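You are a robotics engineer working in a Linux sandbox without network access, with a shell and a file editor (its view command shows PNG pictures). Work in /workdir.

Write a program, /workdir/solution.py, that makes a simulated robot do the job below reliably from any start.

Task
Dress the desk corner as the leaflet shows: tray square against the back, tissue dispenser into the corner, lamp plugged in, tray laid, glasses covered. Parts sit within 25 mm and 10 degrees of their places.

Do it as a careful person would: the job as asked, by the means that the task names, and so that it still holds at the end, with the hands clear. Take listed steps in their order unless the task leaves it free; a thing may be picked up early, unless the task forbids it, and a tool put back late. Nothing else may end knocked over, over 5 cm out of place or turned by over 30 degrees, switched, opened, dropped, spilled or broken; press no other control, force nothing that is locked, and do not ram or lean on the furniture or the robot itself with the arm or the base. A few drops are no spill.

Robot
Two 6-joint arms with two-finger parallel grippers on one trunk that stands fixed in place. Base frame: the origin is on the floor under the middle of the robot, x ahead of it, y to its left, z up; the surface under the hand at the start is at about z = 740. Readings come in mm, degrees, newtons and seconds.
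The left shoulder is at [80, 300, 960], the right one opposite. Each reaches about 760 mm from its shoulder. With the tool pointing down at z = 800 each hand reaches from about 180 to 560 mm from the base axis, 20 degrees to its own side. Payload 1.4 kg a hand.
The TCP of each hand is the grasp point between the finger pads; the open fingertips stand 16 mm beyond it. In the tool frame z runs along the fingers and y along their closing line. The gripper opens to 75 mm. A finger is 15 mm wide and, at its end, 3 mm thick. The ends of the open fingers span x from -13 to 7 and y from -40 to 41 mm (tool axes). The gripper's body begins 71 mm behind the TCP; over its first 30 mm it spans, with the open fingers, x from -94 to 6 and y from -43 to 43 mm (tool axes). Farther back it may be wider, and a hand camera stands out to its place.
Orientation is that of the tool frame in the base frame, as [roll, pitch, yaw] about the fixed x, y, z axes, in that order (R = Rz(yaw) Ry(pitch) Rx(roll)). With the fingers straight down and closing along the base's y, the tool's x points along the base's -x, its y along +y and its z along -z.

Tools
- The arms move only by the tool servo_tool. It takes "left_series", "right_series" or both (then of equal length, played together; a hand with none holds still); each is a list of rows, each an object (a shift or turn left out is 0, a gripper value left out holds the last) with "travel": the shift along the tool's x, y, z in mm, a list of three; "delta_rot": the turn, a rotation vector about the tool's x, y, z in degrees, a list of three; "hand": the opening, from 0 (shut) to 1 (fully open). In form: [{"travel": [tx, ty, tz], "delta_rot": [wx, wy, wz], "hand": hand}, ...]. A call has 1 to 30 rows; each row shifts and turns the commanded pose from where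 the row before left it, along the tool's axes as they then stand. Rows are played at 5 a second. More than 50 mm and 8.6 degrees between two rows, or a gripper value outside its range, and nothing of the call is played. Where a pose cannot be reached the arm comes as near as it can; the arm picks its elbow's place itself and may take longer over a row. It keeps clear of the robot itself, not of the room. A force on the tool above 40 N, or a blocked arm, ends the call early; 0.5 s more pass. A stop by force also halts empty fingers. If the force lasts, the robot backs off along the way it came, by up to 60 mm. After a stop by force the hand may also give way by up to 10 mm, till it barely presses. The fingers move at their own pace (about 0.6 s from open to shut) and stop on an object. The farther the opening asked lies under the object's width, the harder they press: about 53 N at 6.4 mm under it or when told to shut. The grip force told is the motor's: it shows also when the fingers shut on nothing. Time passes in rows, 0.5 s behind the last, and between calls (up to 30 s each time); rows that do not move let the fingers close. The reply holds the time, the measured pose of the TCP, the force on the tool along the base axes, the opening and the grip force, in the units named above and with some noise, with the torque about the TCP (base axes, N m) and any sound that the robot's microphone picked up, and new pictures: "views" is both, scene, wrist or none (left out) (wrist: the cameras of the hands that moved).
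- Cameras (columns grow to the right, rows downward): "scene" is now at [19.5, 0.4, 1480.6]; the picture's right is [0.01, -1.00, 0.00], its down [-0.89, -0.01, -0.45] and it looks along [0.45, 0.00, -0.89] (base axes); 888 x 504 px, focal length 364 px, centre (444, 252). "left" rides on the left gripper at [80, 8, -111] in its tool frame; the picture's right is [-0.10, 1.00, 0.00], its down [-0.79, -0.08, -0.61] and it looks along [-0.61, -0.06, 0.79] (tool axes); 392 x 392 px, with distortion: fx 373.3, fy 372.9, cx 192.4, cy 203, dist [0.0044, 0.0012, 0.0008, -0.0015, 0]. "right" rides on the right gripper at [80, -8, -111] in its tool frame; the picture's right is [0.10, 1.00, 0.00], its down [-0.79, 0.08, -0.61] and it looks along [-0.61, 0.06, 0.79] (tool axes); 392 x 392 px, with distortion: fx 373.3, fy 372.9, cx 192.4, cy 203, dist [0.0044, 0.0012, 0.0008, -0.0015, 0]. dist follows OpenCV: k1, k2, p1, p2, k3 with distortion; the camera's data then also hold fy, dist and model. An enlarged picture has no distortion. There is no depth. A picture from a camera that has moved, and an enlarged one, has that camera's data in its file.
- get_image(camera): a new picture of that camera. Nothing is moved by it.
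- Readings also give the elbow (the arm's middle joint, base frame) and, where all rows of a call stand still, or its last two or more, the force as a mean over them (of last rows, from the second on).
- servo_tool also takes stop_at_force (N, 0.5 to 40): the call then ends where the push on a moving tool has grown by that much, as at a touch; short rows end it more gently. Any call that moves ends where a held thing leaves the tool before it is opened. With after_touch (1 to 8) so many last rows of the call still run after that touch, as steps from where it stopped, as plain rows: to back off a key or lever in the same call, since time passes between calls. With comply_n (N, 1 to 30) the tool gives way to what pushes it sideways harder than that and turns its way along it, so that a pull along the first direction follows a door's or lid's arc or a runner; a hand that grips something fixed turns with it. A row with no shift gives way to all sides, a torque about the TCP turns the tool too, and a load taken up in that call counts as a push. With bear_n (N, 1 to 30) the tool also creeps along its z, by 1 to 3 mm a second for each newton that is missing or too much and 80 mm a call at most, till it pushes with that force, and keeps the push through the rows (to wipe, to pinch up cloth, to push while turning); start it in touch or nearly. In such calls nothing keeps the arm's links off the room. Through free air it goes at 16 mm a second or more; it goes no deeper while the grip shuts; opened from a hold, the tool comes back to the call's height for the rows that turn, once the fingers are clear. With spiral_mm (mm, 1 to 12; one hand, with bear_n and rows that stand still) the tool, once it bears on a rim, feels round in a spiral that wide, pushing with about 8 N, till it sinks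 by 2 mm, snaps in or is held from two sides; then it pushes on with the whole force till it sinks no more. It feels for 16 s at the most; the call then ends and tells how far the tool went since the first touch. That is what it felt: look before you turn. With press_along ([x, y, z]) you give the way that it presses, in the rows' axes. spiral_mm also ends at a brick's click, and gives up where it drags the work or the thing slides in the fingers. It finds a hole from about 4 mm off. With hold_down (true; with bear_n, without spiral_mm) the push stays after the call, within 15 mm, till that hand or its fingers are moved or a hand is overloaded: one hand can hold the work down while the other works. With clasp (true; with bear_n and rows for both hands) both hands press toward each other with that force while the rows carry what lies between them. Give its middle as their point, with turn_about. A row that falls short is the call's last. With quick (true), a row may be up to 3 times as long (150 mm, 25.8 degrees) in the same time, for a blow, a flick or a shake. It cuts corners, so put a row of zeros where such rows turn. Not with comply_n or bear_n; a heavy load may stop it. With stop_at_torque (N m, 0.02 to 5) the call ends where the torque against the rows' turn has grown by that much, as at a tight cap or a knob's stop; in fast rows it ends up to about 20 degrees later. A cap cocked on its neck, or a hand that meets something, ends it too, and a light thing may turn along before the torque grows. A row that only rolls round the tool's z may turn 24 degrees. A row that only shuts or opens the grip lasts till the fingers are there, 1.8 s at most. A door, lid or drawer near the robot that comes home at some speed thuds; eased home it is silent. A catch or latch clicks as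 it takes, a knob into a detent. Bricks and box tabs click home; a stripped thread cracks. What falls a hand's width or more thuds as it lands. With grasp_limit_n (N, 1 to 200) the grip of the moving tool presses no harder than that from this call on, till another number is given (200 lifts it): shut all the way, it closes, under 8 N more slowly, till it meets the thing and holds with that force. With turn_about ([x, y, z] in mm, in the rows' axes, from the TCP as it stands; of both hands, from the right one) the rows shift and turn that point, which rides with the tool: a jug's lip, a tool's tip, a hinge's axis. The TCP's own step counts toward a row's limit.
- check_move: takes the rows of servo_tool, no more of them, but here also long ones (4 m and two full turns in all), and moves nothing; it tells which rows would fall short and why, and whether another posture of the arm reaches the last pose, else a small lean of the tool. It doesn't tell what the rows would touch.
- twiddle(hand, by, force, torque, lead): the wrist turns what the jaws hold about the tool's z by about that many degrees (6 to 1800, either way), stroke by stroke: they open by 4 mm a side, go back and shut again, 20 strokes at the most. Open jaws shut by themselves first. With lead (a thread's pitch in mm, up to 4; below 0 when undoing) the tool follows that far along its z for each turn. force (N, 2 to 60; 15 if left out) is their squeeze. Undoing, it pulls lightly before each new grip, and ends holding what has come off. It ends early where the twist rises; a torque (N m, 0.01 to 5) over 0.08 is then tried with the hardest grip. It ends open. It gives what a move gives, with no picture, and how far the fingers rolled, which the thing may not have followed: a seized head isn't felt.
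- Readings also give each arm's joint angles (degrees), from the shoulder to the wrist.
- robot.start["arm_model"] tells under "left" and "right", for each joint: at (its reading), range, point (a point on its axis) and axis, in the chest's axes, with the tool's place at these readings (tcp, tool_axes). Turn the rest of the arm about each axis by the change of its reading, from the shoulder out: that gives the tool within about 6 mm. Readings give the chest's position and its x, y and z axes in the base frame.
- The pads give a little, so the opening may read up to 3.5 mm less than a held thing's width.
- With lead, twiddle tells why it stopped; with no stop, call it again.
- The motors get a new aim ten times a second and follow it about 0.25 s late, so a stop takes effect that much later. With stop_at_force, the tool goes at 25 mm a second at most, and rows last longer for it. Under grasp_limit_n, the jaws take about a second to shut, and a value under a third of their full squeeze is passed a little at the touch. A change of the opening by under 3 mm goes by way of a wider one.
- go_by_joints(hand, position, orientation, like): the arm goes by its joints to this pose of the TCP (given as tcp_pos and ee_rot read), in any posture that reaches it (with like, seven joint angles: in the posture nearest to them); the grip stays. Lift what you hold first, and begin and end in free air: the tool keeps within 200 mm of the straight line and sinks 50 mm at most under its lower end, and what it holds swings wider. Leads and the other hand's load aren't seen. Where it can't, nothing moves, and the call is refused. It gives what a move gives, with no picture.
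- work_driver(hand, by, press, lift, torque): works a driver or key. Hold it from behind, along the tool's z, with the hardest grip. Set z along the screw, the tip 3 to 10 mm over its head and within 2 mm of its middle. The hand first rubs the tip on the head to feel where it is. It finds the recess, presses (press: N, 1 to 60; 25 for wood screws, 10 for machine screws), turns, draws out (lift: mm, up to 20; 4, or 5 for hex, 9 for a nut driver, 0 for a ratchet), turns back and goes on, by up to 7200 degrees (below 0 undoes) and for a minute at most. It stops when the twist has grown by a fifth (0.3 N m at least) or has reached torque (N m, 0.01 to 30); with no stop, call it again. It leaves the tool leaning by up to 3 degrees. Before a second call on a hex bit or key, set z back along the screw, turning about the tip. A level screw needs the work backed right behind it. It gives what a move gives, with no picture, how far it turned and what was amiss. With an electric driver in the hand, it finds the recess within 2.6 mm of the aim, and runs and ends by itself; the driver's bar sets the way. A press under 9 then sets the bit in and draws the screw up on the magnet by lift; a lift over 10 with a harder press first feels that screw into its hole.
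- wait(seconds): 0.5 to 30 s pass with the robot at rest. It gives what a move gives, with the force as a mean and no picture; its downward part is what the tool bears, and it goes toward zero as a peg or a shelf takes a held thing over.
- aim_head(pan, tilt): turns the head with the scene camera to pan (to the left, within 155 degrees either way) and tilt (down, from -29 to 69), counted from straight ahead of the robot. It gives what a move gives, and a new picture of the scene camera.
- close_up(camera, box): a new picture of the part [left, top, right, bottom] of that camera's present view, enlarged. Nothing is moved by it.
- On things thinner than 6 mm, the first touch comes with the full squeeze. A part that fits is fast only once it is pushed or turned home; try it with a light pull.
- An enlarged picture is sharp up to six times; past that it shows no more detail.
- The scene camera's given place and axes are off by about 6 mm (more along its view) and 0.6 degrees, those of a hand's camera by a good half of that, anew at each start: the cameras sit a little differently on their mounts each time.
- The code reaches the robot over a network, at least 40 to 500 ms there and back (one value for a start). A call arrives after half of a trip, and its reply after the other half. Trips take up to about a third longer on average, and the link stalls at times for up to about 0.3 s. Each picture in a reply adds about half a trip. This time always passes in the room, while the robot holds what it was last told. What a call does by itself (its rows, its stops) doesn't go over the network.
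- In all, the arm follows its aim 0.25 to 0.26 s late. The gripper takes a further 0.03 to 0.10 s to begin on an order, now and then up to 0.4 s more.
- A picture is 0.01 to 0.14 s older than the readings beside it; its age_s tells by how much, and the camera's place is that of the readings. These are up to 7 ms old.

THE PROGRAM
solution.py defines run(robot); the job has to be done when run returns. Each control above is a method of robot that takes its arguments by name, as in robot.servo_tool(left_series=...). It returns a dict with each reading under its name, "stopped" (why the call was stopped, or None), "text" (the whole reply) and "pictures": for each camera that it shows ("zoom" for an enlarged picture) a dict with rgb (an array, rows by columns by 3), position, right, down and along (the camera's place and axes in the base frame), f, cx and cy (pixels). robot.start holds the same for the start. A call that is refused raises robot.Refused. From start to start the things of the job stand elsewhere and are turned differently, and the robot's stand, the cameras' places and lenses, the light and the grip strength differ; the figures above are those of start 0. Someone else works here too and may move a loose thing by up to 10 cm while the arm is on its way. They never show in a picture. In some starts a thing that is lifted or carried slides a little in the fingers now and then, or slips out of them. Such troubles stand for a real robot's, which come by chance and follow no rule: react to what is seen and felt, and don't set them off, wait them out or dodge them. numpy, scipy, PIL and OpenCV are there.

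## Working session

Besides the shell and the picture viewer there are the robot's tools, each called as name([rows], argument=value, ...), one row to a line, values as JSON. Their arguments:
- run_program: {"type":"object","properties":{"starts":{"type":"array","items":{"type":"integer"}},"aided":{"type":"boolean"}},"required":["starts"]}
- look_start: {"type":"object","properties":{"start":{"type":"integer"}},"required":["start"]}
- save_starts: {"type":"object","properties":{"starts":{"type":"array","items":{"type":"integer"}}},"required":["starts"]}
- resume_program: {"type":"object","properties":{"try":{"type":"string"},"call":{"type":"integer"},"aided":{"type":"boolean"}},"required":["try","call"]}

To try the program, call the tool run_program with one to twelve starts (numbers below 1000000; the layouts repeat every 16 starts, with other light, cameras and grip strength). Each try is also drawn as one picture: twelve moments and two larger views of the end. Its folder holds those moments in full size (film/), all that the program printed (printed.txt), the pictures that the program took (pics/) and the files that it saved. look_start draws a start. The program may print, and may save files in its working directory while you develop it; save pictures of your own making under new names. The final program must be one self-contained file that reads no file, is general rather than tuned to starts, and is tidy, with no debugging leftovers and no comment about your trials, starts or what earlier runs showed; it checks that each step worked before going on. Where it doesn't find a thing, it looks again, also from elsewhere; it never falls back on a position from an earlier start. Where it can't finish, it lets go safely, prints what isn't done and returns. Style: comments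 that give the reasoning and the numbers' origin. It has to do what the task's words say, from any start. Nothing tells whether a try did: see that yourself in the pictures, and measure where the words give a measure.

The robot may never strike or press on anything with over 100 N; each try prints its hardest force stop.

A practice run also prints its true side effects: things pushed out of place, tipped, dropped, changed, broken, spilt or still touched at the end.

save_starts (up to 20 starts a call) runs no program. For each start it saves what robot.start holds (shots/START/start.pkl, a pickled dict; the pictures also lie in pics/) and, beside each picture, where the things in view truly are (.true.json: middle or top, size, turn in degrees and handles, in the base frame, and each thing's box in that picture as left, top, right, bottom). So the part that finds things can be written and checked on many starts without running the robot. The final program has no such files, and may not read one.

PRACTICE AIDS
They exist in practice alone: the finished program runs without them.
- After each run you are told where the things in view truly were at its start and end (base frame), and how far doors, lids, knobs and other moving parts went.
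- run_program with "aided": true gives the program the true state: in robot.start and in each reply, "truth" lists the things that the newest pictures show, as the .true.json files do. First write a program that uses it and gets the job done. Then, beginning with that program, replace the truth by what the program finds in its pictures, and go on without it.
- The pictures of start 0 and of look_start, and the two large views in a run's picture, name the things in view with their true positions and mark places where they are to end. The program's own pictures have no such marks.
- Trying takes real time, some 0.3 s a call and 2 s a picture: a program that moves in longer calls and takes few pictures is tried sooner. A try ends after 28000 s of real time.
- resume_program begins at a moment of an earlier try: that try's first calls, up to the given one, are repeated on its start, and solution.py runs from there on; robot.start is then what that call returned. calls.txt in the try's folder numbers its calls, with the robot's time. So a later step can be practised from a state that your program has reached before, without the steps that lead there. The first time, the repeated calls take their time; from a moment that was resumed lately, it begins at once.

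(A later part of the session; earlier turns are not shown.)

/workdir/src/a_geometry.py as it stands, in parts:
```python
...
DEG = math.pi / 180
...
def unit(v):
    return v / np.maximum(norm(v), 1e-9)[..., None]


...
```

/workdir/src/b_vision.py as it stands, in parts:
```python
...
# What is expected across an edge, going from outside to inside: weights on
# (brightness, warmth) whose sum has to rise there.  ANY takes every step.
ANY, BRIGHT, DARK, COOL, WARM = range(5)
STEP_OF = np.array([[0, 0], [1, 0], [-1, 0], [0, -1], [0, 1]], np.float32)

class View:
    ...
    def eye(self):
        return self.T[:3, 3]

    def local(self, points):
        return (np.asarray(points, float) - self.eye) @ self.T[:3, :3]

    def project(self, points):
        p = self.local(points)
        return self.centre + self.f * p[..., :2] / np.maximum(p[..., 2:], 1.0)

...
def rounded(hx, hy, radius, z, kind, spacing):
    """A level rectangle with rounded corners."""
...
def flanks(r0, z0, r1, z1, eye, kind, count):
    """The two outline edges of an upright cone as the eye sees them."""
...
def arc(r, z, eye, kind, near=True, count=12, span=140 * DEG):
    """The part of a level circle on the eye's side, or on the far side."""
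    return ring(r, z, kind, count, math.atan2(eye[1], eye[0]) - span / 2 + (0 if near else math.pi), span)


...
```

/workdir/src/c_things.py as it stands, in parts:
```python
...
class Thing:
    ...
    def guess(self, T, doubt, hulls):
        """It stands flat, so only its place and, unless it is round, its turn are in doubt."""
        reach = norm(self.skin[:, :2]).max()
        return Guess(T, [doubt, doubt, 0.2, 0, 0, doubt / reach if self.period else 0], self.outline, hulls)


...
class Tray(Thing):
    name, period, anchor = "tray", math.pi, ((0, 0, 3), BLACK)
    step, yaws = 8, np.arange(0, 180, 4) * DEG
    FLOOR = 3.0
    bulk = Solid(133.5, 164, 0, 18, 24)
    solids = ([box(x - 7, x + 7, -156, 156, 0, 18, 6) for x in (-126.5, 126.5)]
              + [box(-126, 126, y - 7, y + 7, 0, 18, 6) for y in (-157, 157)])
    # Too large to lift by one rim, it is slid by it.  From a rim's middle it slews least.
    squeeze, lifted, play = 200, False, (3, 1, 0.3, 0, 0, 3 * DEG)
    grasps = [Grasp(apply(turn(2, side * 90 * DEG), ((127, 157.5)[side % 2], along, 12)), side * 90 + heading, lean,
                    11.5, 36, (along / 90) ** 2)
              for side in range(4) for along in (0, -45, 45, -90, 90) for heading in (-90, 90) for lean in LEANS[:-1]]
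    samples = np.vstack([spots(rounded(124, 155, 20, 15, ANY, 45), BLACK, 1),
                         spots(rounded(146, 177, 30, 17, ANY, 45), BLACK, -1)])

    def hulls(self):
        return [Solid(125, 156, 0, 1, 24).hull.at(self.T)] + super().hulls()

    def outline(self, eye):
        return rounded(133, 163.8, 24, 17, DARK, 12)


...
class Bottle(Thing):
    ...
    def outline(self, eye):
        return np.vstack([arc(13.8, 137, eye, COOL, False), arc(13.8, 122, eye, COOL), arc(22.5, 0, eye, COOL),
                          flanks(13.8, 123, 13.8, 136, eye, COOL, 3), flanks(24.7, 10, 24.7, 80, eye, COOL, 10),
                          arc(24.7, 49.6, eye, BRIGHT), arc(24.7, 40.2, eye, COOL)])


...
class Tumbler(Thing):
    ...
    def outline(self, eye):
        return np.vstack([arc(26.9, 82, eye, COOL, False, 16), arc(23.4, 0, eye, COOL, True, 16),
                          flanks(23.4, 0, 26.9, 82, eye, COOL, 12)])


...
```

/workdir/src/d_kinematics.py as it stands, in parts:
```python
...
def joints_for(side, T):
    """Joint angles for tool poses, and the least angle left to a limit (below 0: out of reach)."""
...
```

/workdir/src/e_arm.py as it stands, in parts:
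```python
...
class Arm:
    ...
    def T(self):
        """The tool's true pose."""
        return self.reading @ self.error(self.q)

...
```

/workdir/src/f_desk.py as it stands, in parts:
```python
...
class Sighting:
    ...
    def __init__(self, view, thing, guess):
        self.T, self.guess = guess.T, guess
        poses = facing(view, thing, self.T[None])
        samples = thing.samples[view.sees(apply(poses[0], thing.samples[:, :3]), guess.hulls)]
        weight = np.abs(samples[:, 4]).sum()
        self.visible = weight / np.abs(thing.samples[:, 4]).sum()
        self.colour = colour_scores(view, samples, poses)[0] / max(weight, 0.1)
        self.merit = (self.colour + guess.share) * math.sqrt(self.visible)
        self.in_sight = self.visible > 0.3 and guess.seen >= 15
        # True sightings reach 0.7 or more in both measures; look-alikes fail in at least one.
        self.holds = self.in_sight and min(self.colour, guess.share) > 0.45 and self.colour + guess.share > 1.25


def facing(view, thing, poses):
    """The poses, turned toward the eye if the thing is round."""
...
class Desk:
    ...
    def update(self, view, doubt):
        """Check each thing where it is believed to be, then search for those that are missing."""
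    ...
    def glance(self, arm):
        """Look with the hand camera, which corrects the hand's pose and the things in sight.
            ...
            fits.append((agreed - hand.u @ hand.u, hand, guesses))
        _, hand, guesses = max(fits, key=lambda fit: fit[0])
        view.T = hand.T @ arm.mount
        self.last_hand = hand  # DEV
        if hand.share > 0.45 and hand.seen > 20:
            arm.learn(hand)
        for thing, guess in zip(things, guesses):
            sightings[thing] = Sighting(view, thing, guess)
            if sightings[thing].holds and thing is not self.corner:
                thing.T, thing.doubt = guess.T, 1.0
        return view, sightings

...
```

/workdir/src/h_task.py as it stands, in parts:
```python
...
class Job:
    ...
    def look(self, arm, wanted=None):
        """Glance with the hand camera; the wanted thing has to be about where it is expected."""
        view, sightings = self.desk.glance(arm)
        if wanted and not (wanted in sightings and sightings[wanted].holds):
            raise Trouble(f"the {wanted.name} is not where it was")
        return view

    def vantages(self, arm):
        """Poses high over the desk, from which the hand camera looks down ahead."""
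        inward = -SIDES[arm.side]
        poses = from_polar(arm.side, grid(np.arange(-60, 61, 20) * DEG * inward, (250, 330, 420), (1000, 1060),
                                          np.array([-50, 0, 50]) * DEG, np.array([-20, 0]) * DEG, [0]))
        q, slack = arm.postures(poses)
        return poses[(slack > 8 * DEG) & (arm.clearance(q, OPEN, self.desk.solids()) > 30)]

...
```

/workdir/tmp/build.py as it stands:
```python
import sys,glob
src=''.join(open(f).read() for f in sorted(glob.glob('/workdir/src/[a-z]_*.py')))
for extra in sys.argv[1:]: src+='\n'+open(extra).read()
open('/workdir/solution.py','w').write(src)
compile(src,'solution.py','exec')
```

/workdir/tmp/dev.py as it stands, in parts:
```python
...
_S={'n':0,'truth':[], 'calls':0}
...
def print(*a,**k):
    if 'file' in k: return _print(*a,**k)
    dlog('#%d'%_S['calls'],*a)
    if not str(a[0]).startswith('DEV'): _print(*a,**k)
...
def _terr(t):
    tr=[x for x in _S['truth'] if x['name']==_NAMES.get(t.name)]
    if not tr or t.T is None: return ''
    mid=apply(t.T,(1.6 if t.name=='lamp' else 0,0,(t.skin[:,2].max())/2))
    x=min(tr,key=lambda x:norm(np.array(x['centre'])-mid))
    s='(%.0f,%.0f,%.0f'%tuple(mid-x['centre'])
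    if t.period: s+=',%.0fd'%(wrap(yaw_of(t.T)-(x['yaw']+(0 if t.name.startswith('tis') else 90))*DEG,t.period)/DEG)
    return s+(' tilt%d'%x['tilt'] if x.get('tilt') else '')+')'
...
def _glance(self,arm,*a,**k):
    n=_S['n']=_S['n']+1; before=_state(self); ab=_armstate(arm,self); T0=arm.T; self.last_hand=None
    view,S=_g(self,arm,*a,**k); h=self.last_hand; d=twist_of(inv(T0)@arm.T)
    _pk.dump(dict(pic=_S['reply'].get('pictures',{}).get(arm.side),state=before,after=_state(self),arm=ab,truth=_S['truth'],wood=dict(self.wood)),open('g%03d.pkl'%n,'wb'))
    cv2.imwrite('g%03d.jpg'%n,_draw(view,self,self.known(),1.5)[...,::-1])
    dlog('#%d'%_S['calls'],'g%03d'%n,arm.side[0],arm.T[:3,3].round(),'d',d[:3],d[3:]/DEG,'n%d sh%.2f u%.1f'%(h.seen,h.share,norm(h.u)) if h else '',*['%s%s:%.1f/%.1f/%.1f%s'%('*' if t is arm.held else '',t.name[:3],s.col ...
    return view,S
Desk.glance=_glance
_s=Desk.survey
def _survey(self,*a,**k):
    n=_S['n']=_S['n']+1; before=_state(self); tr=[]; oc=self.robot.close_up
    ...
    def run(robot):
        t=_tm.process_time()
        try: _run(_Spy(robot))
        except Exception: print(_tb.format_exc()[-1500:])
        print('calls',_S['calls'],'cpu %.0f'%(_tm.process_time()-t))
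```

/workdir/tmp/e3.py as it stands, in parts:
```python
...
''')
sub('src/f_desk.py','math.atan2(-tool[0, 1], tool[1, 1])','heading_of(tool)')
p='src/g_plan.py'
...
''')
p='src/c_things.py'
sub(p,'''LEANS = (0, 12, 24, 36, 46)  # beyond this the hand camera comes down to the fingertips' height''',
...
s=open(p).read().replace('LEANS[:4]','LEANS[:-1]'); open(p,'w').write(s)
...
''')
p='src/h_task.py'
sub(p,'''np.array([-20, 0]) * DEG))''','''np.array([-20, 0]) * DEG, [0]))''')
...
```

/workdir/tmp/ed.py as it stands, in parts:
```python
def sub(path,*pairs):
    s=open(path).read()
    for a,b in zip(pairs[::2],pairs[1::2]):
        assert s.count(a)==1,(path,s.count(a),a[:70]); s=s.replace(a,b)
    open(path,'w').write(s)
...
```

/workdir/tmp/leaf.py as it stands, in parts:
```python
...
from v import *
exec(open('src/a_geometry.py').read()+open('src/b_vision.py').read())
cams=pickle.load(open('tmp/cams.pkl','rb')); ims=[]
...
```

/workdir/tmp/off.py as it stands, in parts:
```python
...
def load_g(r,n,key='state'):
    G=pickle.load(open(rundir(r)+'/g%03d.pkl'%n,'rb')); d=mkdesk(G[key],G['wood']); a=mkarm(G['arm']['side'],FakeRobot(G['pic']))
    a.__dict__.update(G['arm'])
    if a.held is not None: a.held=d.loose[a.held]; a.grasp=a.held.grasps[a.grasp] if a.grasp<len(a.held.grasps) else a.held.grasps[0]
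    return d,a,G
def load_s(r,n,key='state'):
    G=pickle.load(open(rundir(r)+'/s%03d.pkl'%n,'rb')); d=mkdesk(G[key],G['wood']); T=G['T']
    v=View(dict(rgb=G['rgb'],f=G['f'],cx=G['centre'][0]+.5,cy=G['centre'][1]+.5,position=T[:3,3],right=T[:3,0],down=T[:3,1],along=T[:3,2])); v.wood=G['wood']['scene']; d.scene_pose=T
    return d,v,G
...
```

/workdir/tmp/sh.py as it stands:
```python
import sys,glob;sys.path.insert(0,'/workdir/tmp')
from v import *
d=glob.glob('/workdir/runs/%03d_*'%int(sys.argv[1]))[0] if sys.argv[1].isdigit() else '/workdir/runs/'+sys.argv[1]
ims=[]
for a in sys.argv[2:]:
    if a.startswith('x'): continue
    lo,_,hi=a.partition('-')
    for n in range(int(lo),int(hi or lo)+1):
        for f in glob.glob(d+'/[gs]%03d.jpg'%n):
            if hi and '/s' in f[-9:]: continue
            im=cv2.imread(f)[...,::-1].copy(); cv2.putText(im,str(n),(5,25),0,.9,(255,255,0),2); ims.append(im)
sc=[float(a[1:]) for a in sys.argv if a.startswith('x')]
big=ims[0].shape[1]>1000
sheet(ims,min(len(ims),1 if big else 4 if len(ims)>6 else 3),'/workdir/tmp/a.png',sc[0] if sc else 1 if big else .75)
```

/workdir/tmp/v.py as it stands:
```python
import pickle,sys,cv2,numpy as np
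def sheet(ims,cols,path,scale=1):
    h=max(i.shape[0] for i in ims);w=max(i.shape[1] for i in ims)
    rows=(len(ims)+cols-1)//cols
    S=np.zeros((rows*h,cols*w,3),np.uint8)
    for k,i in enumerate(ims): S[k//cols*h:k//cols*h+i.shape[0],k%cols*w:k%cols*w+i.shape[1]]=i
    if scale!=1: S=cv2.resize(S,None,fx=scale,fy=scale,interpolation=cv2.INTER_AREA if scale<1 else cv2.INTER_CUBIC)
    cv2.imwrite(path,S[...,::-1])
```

View /workdir/tmp/a.png

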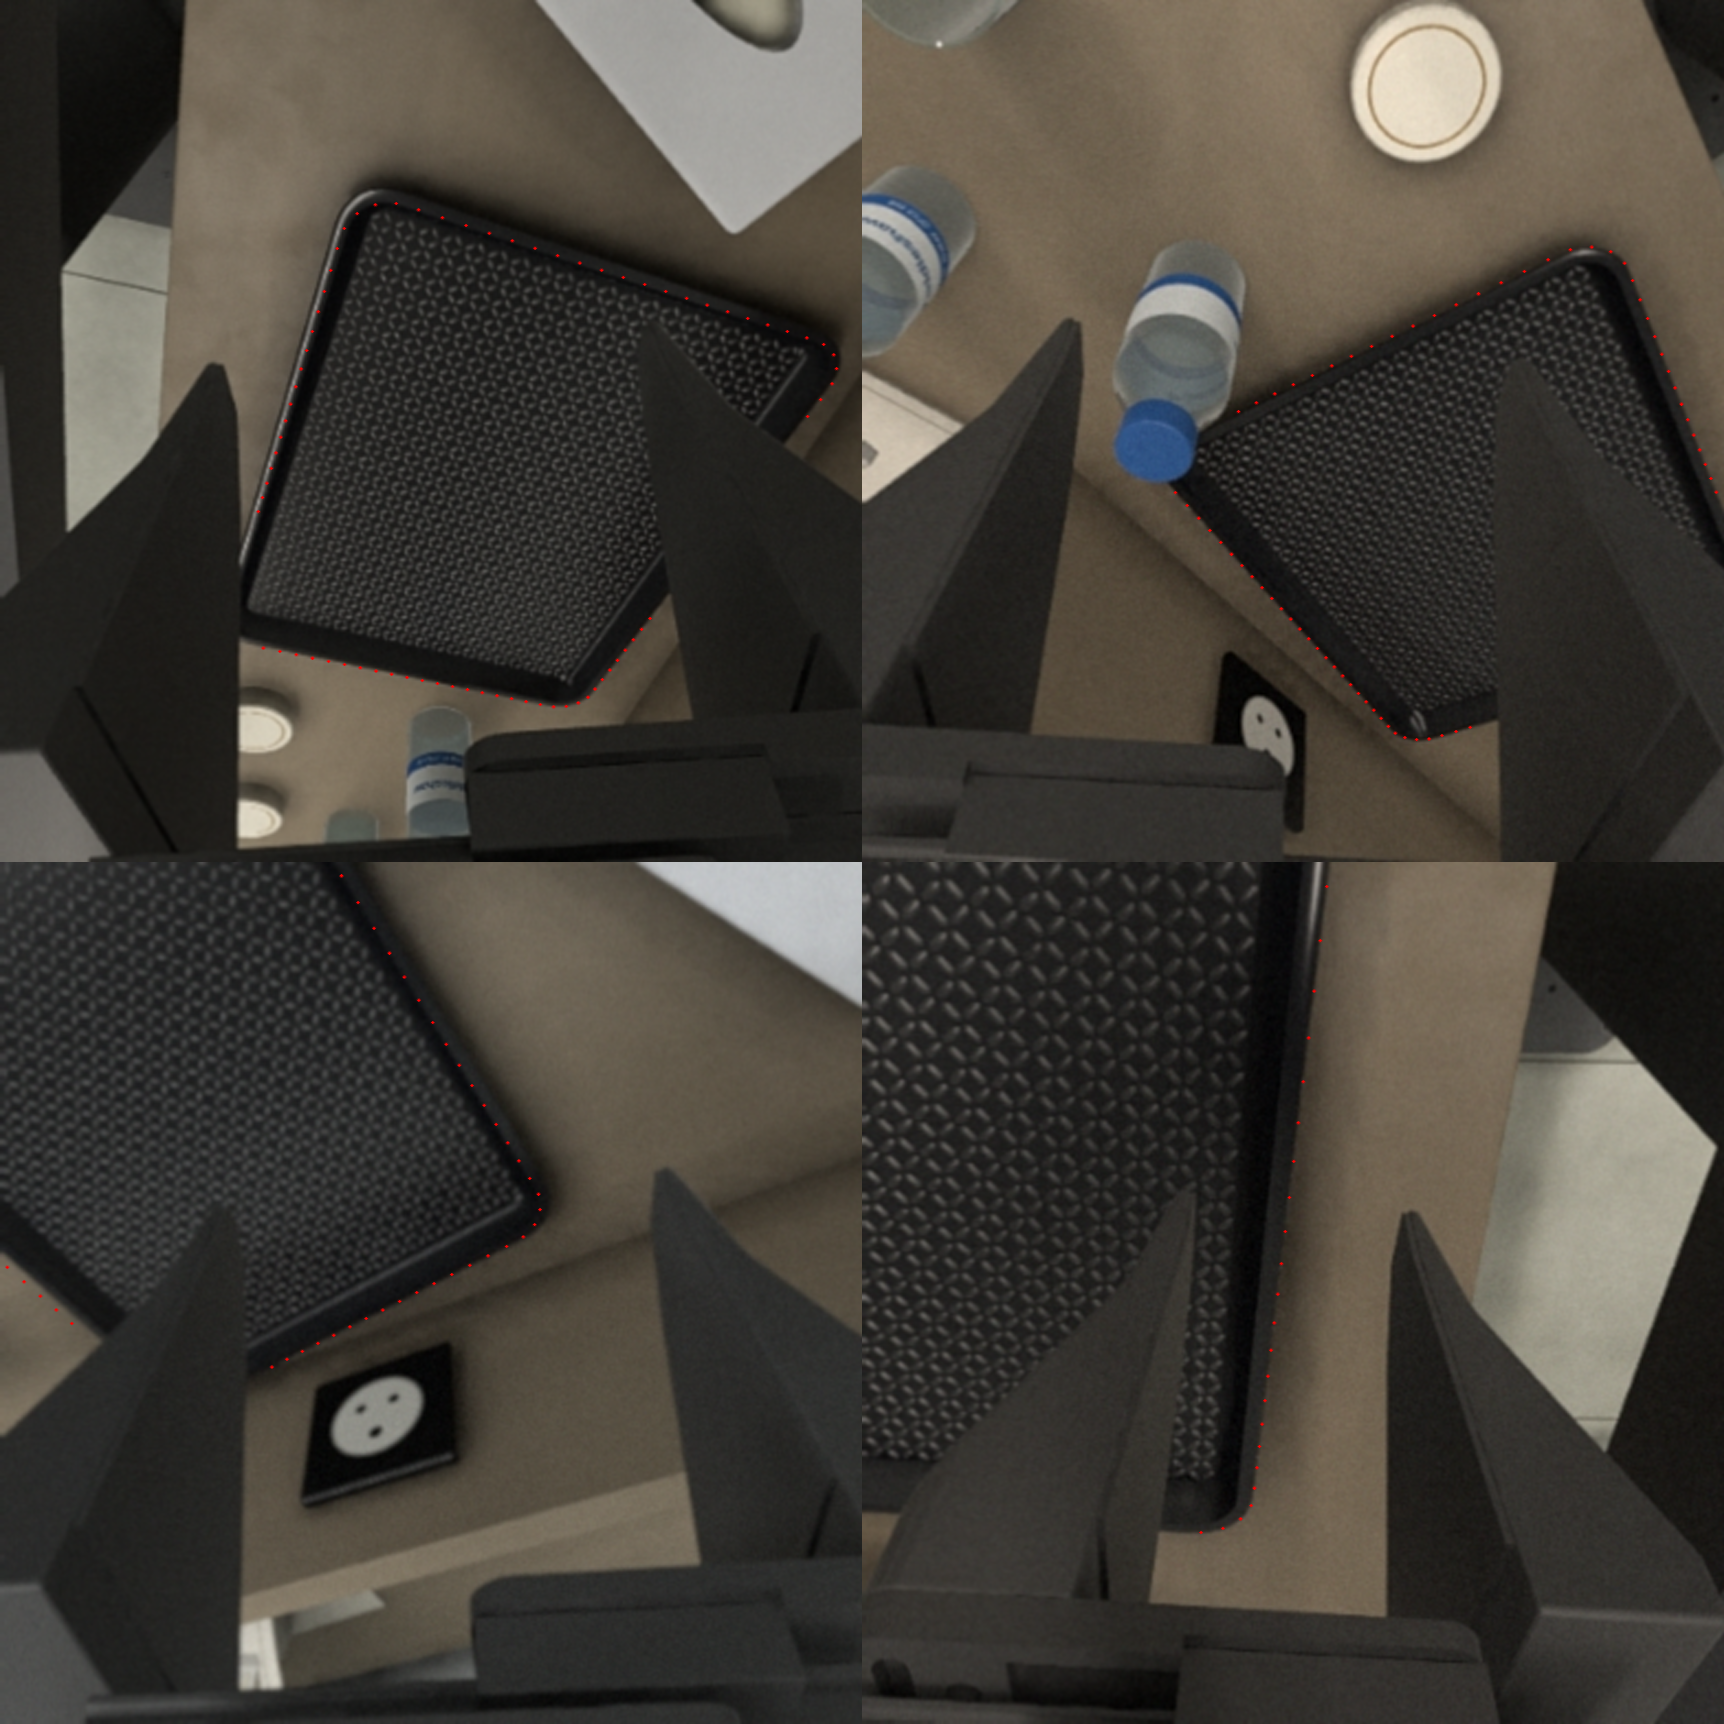

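```bash
cd /workdir && cat > tmp/q.py <<'E'
from off import *
ims=[]
for r,n in((15,4),(15,9),(15,3),(15,6),(15,7),(15,5)):
    d,a,G=load_g(r,n); v,S=d.glance(a); im=cv2.resize((255*(v.rgb/255.)**.45).astype(np.uint8),None,fx=1.5,fy=1.5)
    def L(p,q,c):
        P=np.linspace(p,q,60); P=P[v.local(P)[:,2]>30]
        for u in v.project(P)*1.5: cv2.circle(im,(int(u[0]),int(u[1])),1,c,-1)
    L((162,-430,860),(162,430,860),(255,0,0)); L((162,-430,820),(162,430,820),(255,255,0))
    for y in(-100,100): L((100,y,860),(100,y,0),(0,255,0))
    L((100,-100,740),(100,100,740),(0,255,255))
    ims.append(im); print(v.eye)
    if n==4: pts=[(178,115),(62,268),(58,10),(68,530)]; 
    if n==9: pts=[(853,286),(693,78),(758,538)]
    if n in(4,9):
        for p in pts:
            ray=v.T[:3,:3]@np.r_[(np.array(p)/2.2-v.centre)/v.f,1]; print(p,[(v.eye+ray*(z-v.eye[2])/ray[2]).round() for z in(860,800,740,400,20)])
sheet(ims,3,'a.png')
E
cd tmp && python3 q.py
```

```text
[ 269.6  297.9 1114.1]
(178, 115) [array([219., 210., 860.]), array([207., 189., 800.]), array([195., 168., 740.]), array([126.,  50., 400.]), array([ 50., -82.,  20.])]
(62, 268) [array([184., 150., 860.]), array([164., 115., 800.]), array([144.,  81., 740.]), array([  30., -117.,  400.]), array([ -98., -338.,   20.])]
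(58, 10) [array([185., 230., 860.]), array([165., 214., 800.]), array([145., 198., 740.]), array([ 31., 108., 400.]), array([-96.,   7.,  20.])]
(68, 530) [array([184.,  26., 860.]), array([164., -39., 800.]), array([ 144., -103.,  740.]), array([  29., -467.,  400.]), array([ -98., -874.,   20.])]
[ 263.8 -113.4  963.3]
(853, 286) [array([203., -62., 860.]), array([168., -32., 800.]), array([133.,  -3., 740.]), array([-65., 166., 400.]), array([-288.,  354.,   20.])]
(693, 78) [array([231., -89., 860.]), array([213., -75., 800.]), array([194., -60., 740.]), array([ 87.,  21., 400.]), array([-32., 111.,  20.])]
(758, 538) [array([204., -14., 860.]), array([169.,  44., 800.]), array([134., 102., 740.]), array([-63., 429., 400.]), array([-284.,  795.,   20.])]
[ 223.9  180.2 1111.9]
[ 222.9 -186.4 1108.2]
[ 108.4 -511.6 1108. ]
[ 260.4 -365.5 1111.6]
```

View /workdir/tmp/a.png

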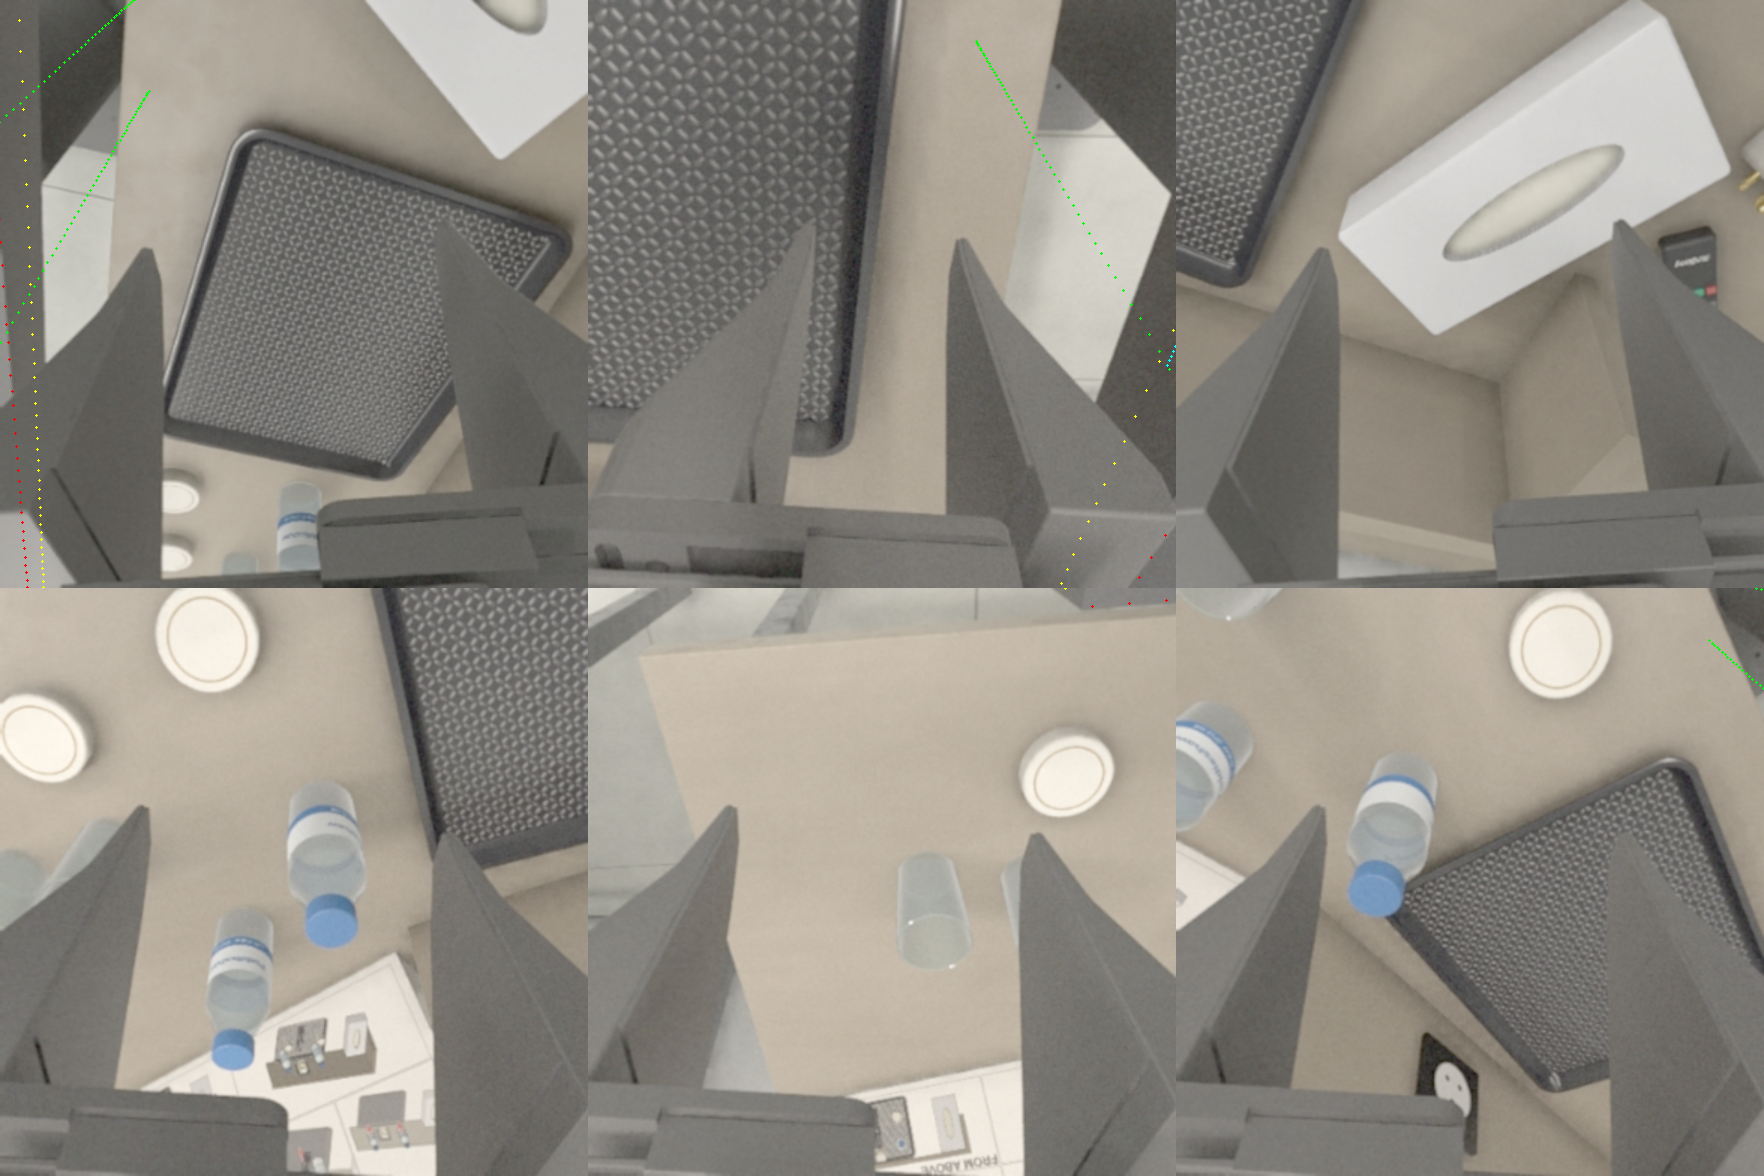

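```bash
cd /workdir && cat > tmp/e4.py <<'E'
import sys;sys.path.insert(0,'tmp')
from ed import *
p='src/b_vision.py'
sub(p,'''(brightness, warmth) whose sum has to rise there.  ANY takes every step.
ANY, BRIGHT, DARK, COOL, WARM = range(5)
STEP_OF = np.array([[0, 0], [1, 0], [-1, 0], [0, -1], [0, 1]], np.float32)''','''(brightness, warmth) whose sum has to rise there.  ANY takes every step; MILKY is glass, which
# is cooler than the wood and brighter than the tray.
ANY, BRIGHT, DARK, COOL, WARM, MILKY = range(6)
STEP_OF = np.array([[0, 0], [1, 0], [-1, 0], [0, -1], [0, 1], [0.5, -1]], np.float32)''')
p='src/c_things.py'
sub(p,'''        return rounded(133, 163.8, 24, 17, DARK, 12)
''','''        E = rounded(130, 160.5, 20.5, 14.5, DARK, 12)  # the middle of its round lip
        out = unit(np.cross(E[:, 3:6], eye - E[:, :3]))
        E[:, :3] -= 3.5 * out * np.sign((out * E[:, 6:9]).sum(1))[:, None]
        return E
''','''arc(22.5, 0, eye, COOL),''','''arc(22.5, 0, eye, MILKY),''','flanks(24.7, 10, 24.7, 80, eye, COOL, 10)','flanks(24.7, 10, 24.7, 80, eye, MILKY, 10)',
'''        return np.vstack([arc(26.9, 82, eye, COOL, False, 16), arc(23.4, 0, eye, COOL, True, 16),
                          flanks(23.4, 0, 26.9, 82, eye, COOL, 12)])''','''        return np.vstack([arc(26.9, 82, eye, MILKY, False, 16), arc(23.4, 0, eye, MILKY, True, 16),
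                          flanks(23.4, 0, 26.9, 82, eye, MILKY, 12)])''','    FLOOR = 3.0\n','    FLOOR = 4.0\n')
p='src/f_desk.py'
sub(p,'''self.colour + guess.share > 1.25
''','''self.colour + guess.share > 1.25
        # From low down the colour samples miss, but an outline that stays put tells enough.
        self.stays = self.holds or guess.seen >= 12 and guess.share > 0.7
''','''            if sightings[thing].holds and thing is not self.corner:''','''            if sightings[thing].stays and thing is not self.corner:''')
p='src/h_task.py'
sub(p,'sightings[wanted].holds','sightings[wanted].stays','''(250, 330, 420), (1000, 1060),
                                          np.array([-50, 0, 50]) * DEG, np.array([-20, 0]) * DEG, [0]))''','''(250, 330, 410), (940, 1000),
                                          np.array([-50, 0, 50]) * DEG, np.array([-15, 0, 15]) * DEG, [0]))''','slack > 8 * DEG) & (arm','slack > 4 * DEG) & (arm')
sub('tmp/dev.py',"_terr(t) if s.holds else","_terr(t) if s.stays else","if s.visible>.3 or","if s.visible>.3 or s.guess.seen>12 or",
'''_s=Desk.survey
''','''_snd=Arm.send
_MOV=[]
def _send(self,poses,*a,**k):
    q0,c0=self.q,joints_for(self.side,self.aim)[0]
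    try: return _snd(self,poses,*a,**k)
    finally: _MOV.append(dict(n=_S['calls'],side=self.side,q0=q0,c0=c0,c=joints_for(self.side,poses)[0],q=self.q,held=self.held and self.held.name,k=k))
Arm.send=_send
_s=Desk.survey
''',"        print('calls'","        _pk.dump(_MOV,open('mov.pkl','wb')); print('calls'")
E
python3 tmp/e4.py; python3 tmp/build.py tmp/dev.py; cat > tmp/q.py <<'E'
from off import *
for n in (63,69,75):
    d,v,G=load_s(15,n); d.update(v,1); print([(t.name[:3],t.T is not None and t.T[:2,3].round(1).tolist()) for t in d.tumblers+[d.tray]])
for n in (4,5,64,67,68,74):
    d,a,G=load_g(15,n); v,S=d.glance(a); print(n,*['%s%.2f/%.2f %s'%(t.name[:3],s.colour,s.guess.share,s.T[:2,3]) for t,s in S.items() if t.name in('tray','tumbler')])
E
cd tmp; python3 q.py
```

```text
[('tum', [384.4, -410.6]), ('tum', [377.7, -494.8]), ('tra', [394.7, -11.5])]
[('tum', [384.3, -410.6]), ('tum', [378.6, 93.2]), ('tra', [394.6, -11.5])]
[('tum', [377.5, 90.7]), ('tum', [421.7, 116.0]), ('tra', [394.6, -11.5])]
4 tra1.00/0.77 [395.   -9.2]
5 tra1.00/0.95 [392.7 -12.5] tum1.00/1.00 [ 383.9 -410.8]
64 tum1.00/1.00 [ 384.1 -410.1] tum0.99/0.98 [ 377.9 -494.8]
67 tum0.84/0.98 [378.8  91.4] tra1.00/1.00 [393.6 -11.1]
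68 tra1.00/1.00 [392.9 -10.6] tum0.93/1.00 [378.9  92.2]
74 tra0.84/0.91 [392.8 -10.2] tum0.84/0.93 [377.7  90.4]
```

run_program(starts=[3], aided=true)

```text
start 3: the program ran to its end; ended at 1085 s after 533 calls; force stops 1, the hardest at 40 N; side effects: none; picture: runs/016_start3/film.png
truly, at the start (base frame, mm): guest tray middle [391.0, -9.0, 749.0], turned -95.0 degrees; tissue dispenser middle [359.0, 296.0, 769.0], turned -31.0 degrees; mini water bottle middle [421.0, -245.0, 808.0], turned -174.0 degrees; small tumbler middle [377.0, -492.0, 781.0], turned 132.0 degrees; glass cover middle [281.0, -263.0, 748.0], turned 105.0 degrees; mini water bottle middle [504.0, -350.0, 808.0], turned -107.0 degrees; small tumbler middle [384.0, -408.0, 781.0], turned -176.0 degrees; glass cover middle [291.0, -394.0, 748.0], turned -94.0 degrees; television handset middle [419.0, 492.0, 749.0], turned -49.0 degrees; plug-in lamp middle [279.0, 452.0, 771.0], turned -105.0 degrees
truly, at the end (base frame, mm): guest tray middle [424.0, 4.0, 749.0], turned -89.0 degrees; tissue dispenser middle [446.0, 319.0, 769.0], turned 0.0 degrees; mini water bottle middle [491.0, -117.0, 812.0], turned 173.0 degrees; small tumbler middle [379.0, 94.0, 785.0], turned -113.0 degrees; glass cover middle [379.0, -115.0, 820.0], turned 105.0 degrees; mini water bottle middle [493.0, 97.0, 812.0], turned -106.0 degrees; small tumbler middle [381.0, -115.0, 785.0], turned -97.0 degrees; glass cover middle [378.0, 93.0, 820.0], turned 11.0 degrees; television handset middle [412.0, -9.0, 753.0], turned -90.0 degrees; plug-in lamp middle [448.0, 133.0, 769.0], turned -128.0 degrees
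the lamp is not where it was
the left arm stopped: stopped in row 1 (left hand): the force on the tool passed its limit at 40 N (the readings are from after the stop); the commanded pose is now the measured one
the lamp is not where it was
the lamp is not where it was
Not done: ['the lamp']
calls 533 cpu 76
```

```bash
cd /workdir && cut -c1-330 runs/016_start3/dev.txt | tail -n +13 | awk '/DEV|REPLY|not where|stopped/ || /\*lam|\*cov|\*tra/ || /g0[2-4].*lam/' | head -90
```

```text
#47 DEV slide right 31 2 [127.  -1.  20.]
#58 DEV took tray 12.8 [ 0.6 -0.   0.2]
#60 g011 r [299. -15. 764.] d [ 0.2 -0.7  0.1] [ 0.1 -0.1  0. ]  *tra:0.7/0.3/0.0X(2,-2,6,1d tilt1)
#60 DEV tray [-0.2  6.   7.8  1.6  1.6 -0.3]
#71 DEV move left tissue dispenser 3.6 [446.2 324.  740. ] True 8
#81 DEV took tissue dispenser 28.8 [-0.4  0.5  0.6]
#90 DEV put tissue dispenser [-1.3  1.   1.2  0.   0.2 -0.2]
#101 DEV move left lamp 8.0 [538.1 -12.1 792. ] True 13
#105 g020 l [265. 449. 820.] d [ 0.5 -2.6  3.7] [ 0.5  0.1 -0.2] n203 sh0.92 u2.6 tis:0.7/0.9/0.5(1,-1,0,-0d) lam:-0.0/1.0/1.0(-2,-1,-0,-0d tilt90) rem:0.6/0.9/0.8(0,-2,1,-1d)
#107 g021 l [267. 451. 798.] d [1.  0.7 0.2] [0.2 0.1 0.1] n197 sh0.70 u1.1 tis:0.2/0.8/0.3(2,-1,0,-0d) lam:-0.2/0.7/1.0X(-2,-1,-0,-0d tilt90) rem:0.3/0.8/0.6(0,-1,1,-1d)
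#107 the lamp is not where it was
#116 DEV move left lamp 8.1 [538.1 -12.1 792. ] True 13
#120 g023 l [257. 456. 820.] d [0.3 0.1 0.6] [ 0.2 -0.   0.2] n209 sh0.94 u1.5 tis:0.6/1.0/0.5(1,-2,0,-0d) lam:0.3/1.0/1.0(-2,-1,-0,-0d tilt90) rem:0.5/0.9/0.8(0,-1,1,-0d)
#122 g024 l [262. 456. 797.] d [ 1.5  1.1 -0.4] [0.1 0.  0. ] n194 sh0.71 u1.3 tis:0.1/0.7/0.2(2,-2,0,-0d) lam:-0.3/0.7/1.0(-2,-2,-0,-1d tilt90) rem:0.2/0.7/0.8(0,-1,1,-1d)
#126 DEV took lamp 41.0 [ 0.2 -0.6  0.1]
#128 g025 l [271. 455. 812.] d [ 0.9  1.6 -0.2] [-0.  -0.  -0.1] n128 sh0.93 u0.8 *lam:-0.4/0.7/1.0(0,-1,-1,0d tilt90) tis:0.7/1.0/0.4(2,-2,0,-0d) rem:0.5/0.9/0.8(-0,-2,1,-1d)
#131 g026 l [453. -10. 828.] d [0.3 0.9 0. ] [-0. -0.  0.] n31 sh0.44 u1.9 *lam:-0.4/1.0/1.0(0,1,3,1d tilt93) tra:1.0/0.6/0.1X(3,-2,-0,0d)
#133 g027 l [491. -12. 823.] d [ 0.9 -1.7  3.1] [0.  0.1 0.3] n35 sh0.91 u3.7 *lam:-0.2/1.0/1.0(2,-2,0,0d tilt89) des:1.0/0.8/0.2 tra:0.1/1.0/0.1(3,-2,-0,0d)
#138 g028 l [506.  -9. 828.] d [0.4 0.8 0.6] [ 0. -0.  0.] n37 sh0.82 u0.6 *lam:-0.2/0.9/1.0(1,-1,-0,-0d tilt91) des:1.0/0.7/0.2X tra:0.0/1.0/0.1(2,-2,-0,0d)
#138 DEV lamp [-25.8   2.9  -2.2   0.4   1.8  -0.2]
#139 REPLY servo_tool None left joints allow a turn about the tool's z of: [140.0, -90.0]|the left tool went since the first touch: [0.1, -1.0, -5.3]
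#139 DEV lamp [-23.1   6.8 -16.1   5.7  16.5  -6. ]
#140 g029 l [519.  -8. 814.] d [0.3 1.1 0.1] [-0.1 -0.1 -0. ] n33 sh0.31 u3.2 *lam:0.1/0.8/0.8(7,3,1,3d tilt76) des:0.3/0.2/0.3X
#140 DEV lamp [-22.2   7.9 -17.2   5.9  17.4  -6. ]
#141 REPLY servo_tool stopped in row 1 (left hand): the force on the tool passed its limit at 40 N (the readings are from after the stop); the commanded pose is now the measured one left joints allow a turn about the tool's z of: [140.0, -90.0]|stops so far: 1, the hardest at 40 N|stopped in row 1 (left hand): the force on the t
#141 the left arm stopped: stopped in row 1 (left hand): the force on the tool passed its limit at 40 N (the readings are from after the stop); the commanded pose is now the measured one
#189 DEV move right lamp 7.3 [538.1 -12.1 792. ] True 13
#192 g040 r [396. -47. 830.] d [ 0.4 -0.3  1.4] [-0.3  0.2  0.3] n216 sh0.55 u1.8 des:0.8/0.8/0.7 tra:0.6/0.5/0.2X(1,-1,-0,1d) tis:0.1/0.8/0.2(-0,-1,0,-0d) lam:-0.5/0.2/1.0X(-4,-47,6,118d tilt160)
#192 the lamp is not where it was
#233 DEV move right lamp 7.3 [538.1 -12.1 792. ] True 13
#236 the lamp is not where it was
#245 DEV move right bottle 0.7 [496.2  93.  744. ] True 5
#256 DEV took bottle 47.9 [-0.5 -0.3 -0.1]
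#266 DEV put bottle [17.6 -4.6 28.7 -0.5 -4.  -0.5]
#276 DEV slide left 31 128 [-127.   -1.   20.]
#285 DEV took tray 13.5 [-0.2 -0.2  0.6]
#287 g062 l [296.  -2. 764.] d [0.9 0.6 0.1] [ 0. -0. -0.]  *tra:1.0/0.7/0.1X(1,3,5,1d)
#287 DEV tray [-3.1 19.   5.6  2.9 -1.1  3.3]
#298 DEV slide left 31 128 [-127.   -1.   20.]
#309 DEV took tray 13.5 [-1.2 -1.6  0.9]
#311 g067 l [298.  -1. 764.] d [ 1.   0.6 -0.1] [-0. -0.  0.]  *tra:1.0/0.7/0.1X(2,2,5,2d tilt1)
#311 DEV tray [-1.1 17.4  5.6  2.7 -1.1  2.7]
#322 DEV move left bottle 0.6 [496.2  93.  744. ] True 4
#332 DEV took bottle 48.1 [ 0.7 -0.3  0.5]
#341 DEV put bottle [-5.8  1.1 -1.2  0.3  1.  -0.1]
#351 DEV move right bottle 0.4 [ 496.1 -117.   744. ] True 4
#362 DEV took bottle 47.9 [-0.2 -0.1  0.7]
#371 DEV put bottle [-6.6 -1.9 -1.1 -0.4  1.   0.2]
#381 DEV move left remote 0.2 [411.1 -12.  744. ] True 8
#390 DEV took remote 41.8 [-0.5  0.1 -0.1]
#400 DEV put remote [ 0.1 -1.1 -0.4  0.1 -0.2 -0.1]
#410 DEV move right tumbler 0.2 [380.2  93.  744. ] True 3
#418 DEV took tumbler 52.0 [-0.6  0.4 -0.5]
#428 DEV put tumbler [-3.1  0.6  0.6  0.1  0.6  0. ]
#438 DEV move right tumbler 0.1 [ 380.1 -117.   744. ] True 2
#445 DEV took tumbler 51.1 [-0.7  0.2  0.4]
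#455 DEV put tumbler [0.5 1.1 1.  0.1 0.1 0.2]
#465 DEV move right cover 3.9 [378.9  91.3 810.5] True 4
#475 DEV took cover 60.1 [ 0.1 -0.   0.1]
#477 g102 r [ 288. -395.  795.] d [-0.4 -0.4 -0. ] [-0.  -0.1  0. ]  *cov:-0.1/0.8/0.9(0,-2,1)
#480 g103 r [376.  90. 881.] d [-0.6  1.  -0.1] [-0.1 -0.1 -0.3] n121 sh0.96 u1.9 *cov:0.4/0.6/0.9X(0,-2,1) tis:0.7/1.0/0.4(0,-1,0,-1d) bot:0.5/1.0/0.3(0,-3,1) tum:0.9/1.0/0.4(-0,-3,0)
#485 g104 r [378.  88. 853.] d [ 0.2 -0.5  0.1] [ 0.1  0.1 -0. ] n110 sh0.95 u0.9 *cov:0.5/0.8/0.9(-1,-3,1 tilt1) tis:0.6/1.0/0.3(0,-1,0,-1d) bot:0.5/1.0/0.2(0,-3,1) tum:0.8/1.0/0.5(-1,-3,0)
#489 DEV cover [-0.1  1.   0.9  0.5 -0.1 -0.1]
#490 g105 r [376.  88. 832.] d [ 0.1 -0.7 -0.5] [ 0.  -0.1  0. ] n101 sh0.98 u0.8 *cov:0.5/0.8/0.9(-0,-3,1 tilt1) tis:0.5/1.0/0.3(0,-1,0,-1d) bot:0.7/1.0/0.2(1,-3,0) tum:0.7/1.0/0.6(-1,-3,0)
#500 DEV move right cover 3.5 [ 380.5 -116.7  810.5] True 2
#508 DEV took cover 60.1 [-0.7 -0.6 -0.2]
#510 g110 r [ 282. -264.  794.] d [-0.4 -0.5  0.3] [ 0.1 -0.1 -0.1]  *cov:0.6/0.6/0.9X(1,-2,0)
#513 g111 r [ 381. -117.  876.] d [-0.6 -0.8  0.1] [-0.1  0.2  0.2] n167 sh0.90 u1.2 *cov:0.5/0.7/0.9X(-1,-2,-0) des:-0.1/1.0/0.4 tra:1.0/1.0/0.1(-1,-2,-0,-0d) bot:1.0/1.0/0.1(-1,-2,1) rem:0.7/0.7/0.4(-1,-3,0,0d) tum:1.0/0.9/0.6(-1,-2,0)
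#518 g112 r [ 379. -117.  850.] d [-0.  -0.5  0.1] [ 0.1  0.1 -0. ] n119 sh0.89 u0.7 *cov:0.7/0.7/0.9(-0,-2,1 tilt1) des:1.0/0.9/0.1 tra:1.0/1.0/0.1(-1,-2,-0,-0d) bot:0.4/1.0/0.2(-1,-3,1) rem:0.6/0.7/0.3X(-1,-3,0,0d) tum:0.9/1.0/0.4(-1,-2,0)
#522 DEV cover [-0.8 -0.6  0.7 -0.1  0.1 -0.1]
#523 g113 r [ 379. -118.  828.] d [ 0.2 -0.   0.1] [-0.  0.  0.] n93 sh0.89 u1.5 *cov:0.6/0.7/0.9(0,-3,-0) tra:1.0/1.0/0.1(-1,-2,-0,-0d) bot:0.3/1.0/0.2(-1,-4,1) rem:0.2/0.7/0.2(0,-3,0,0d) tum:0.8/0.9/0.5(-1,-2,0)
```

```bash
cd /workdir && python3 tmp/sh.py 16 21 25 26 27 28 29 104 105 x.8
```

```text
(no output)
```

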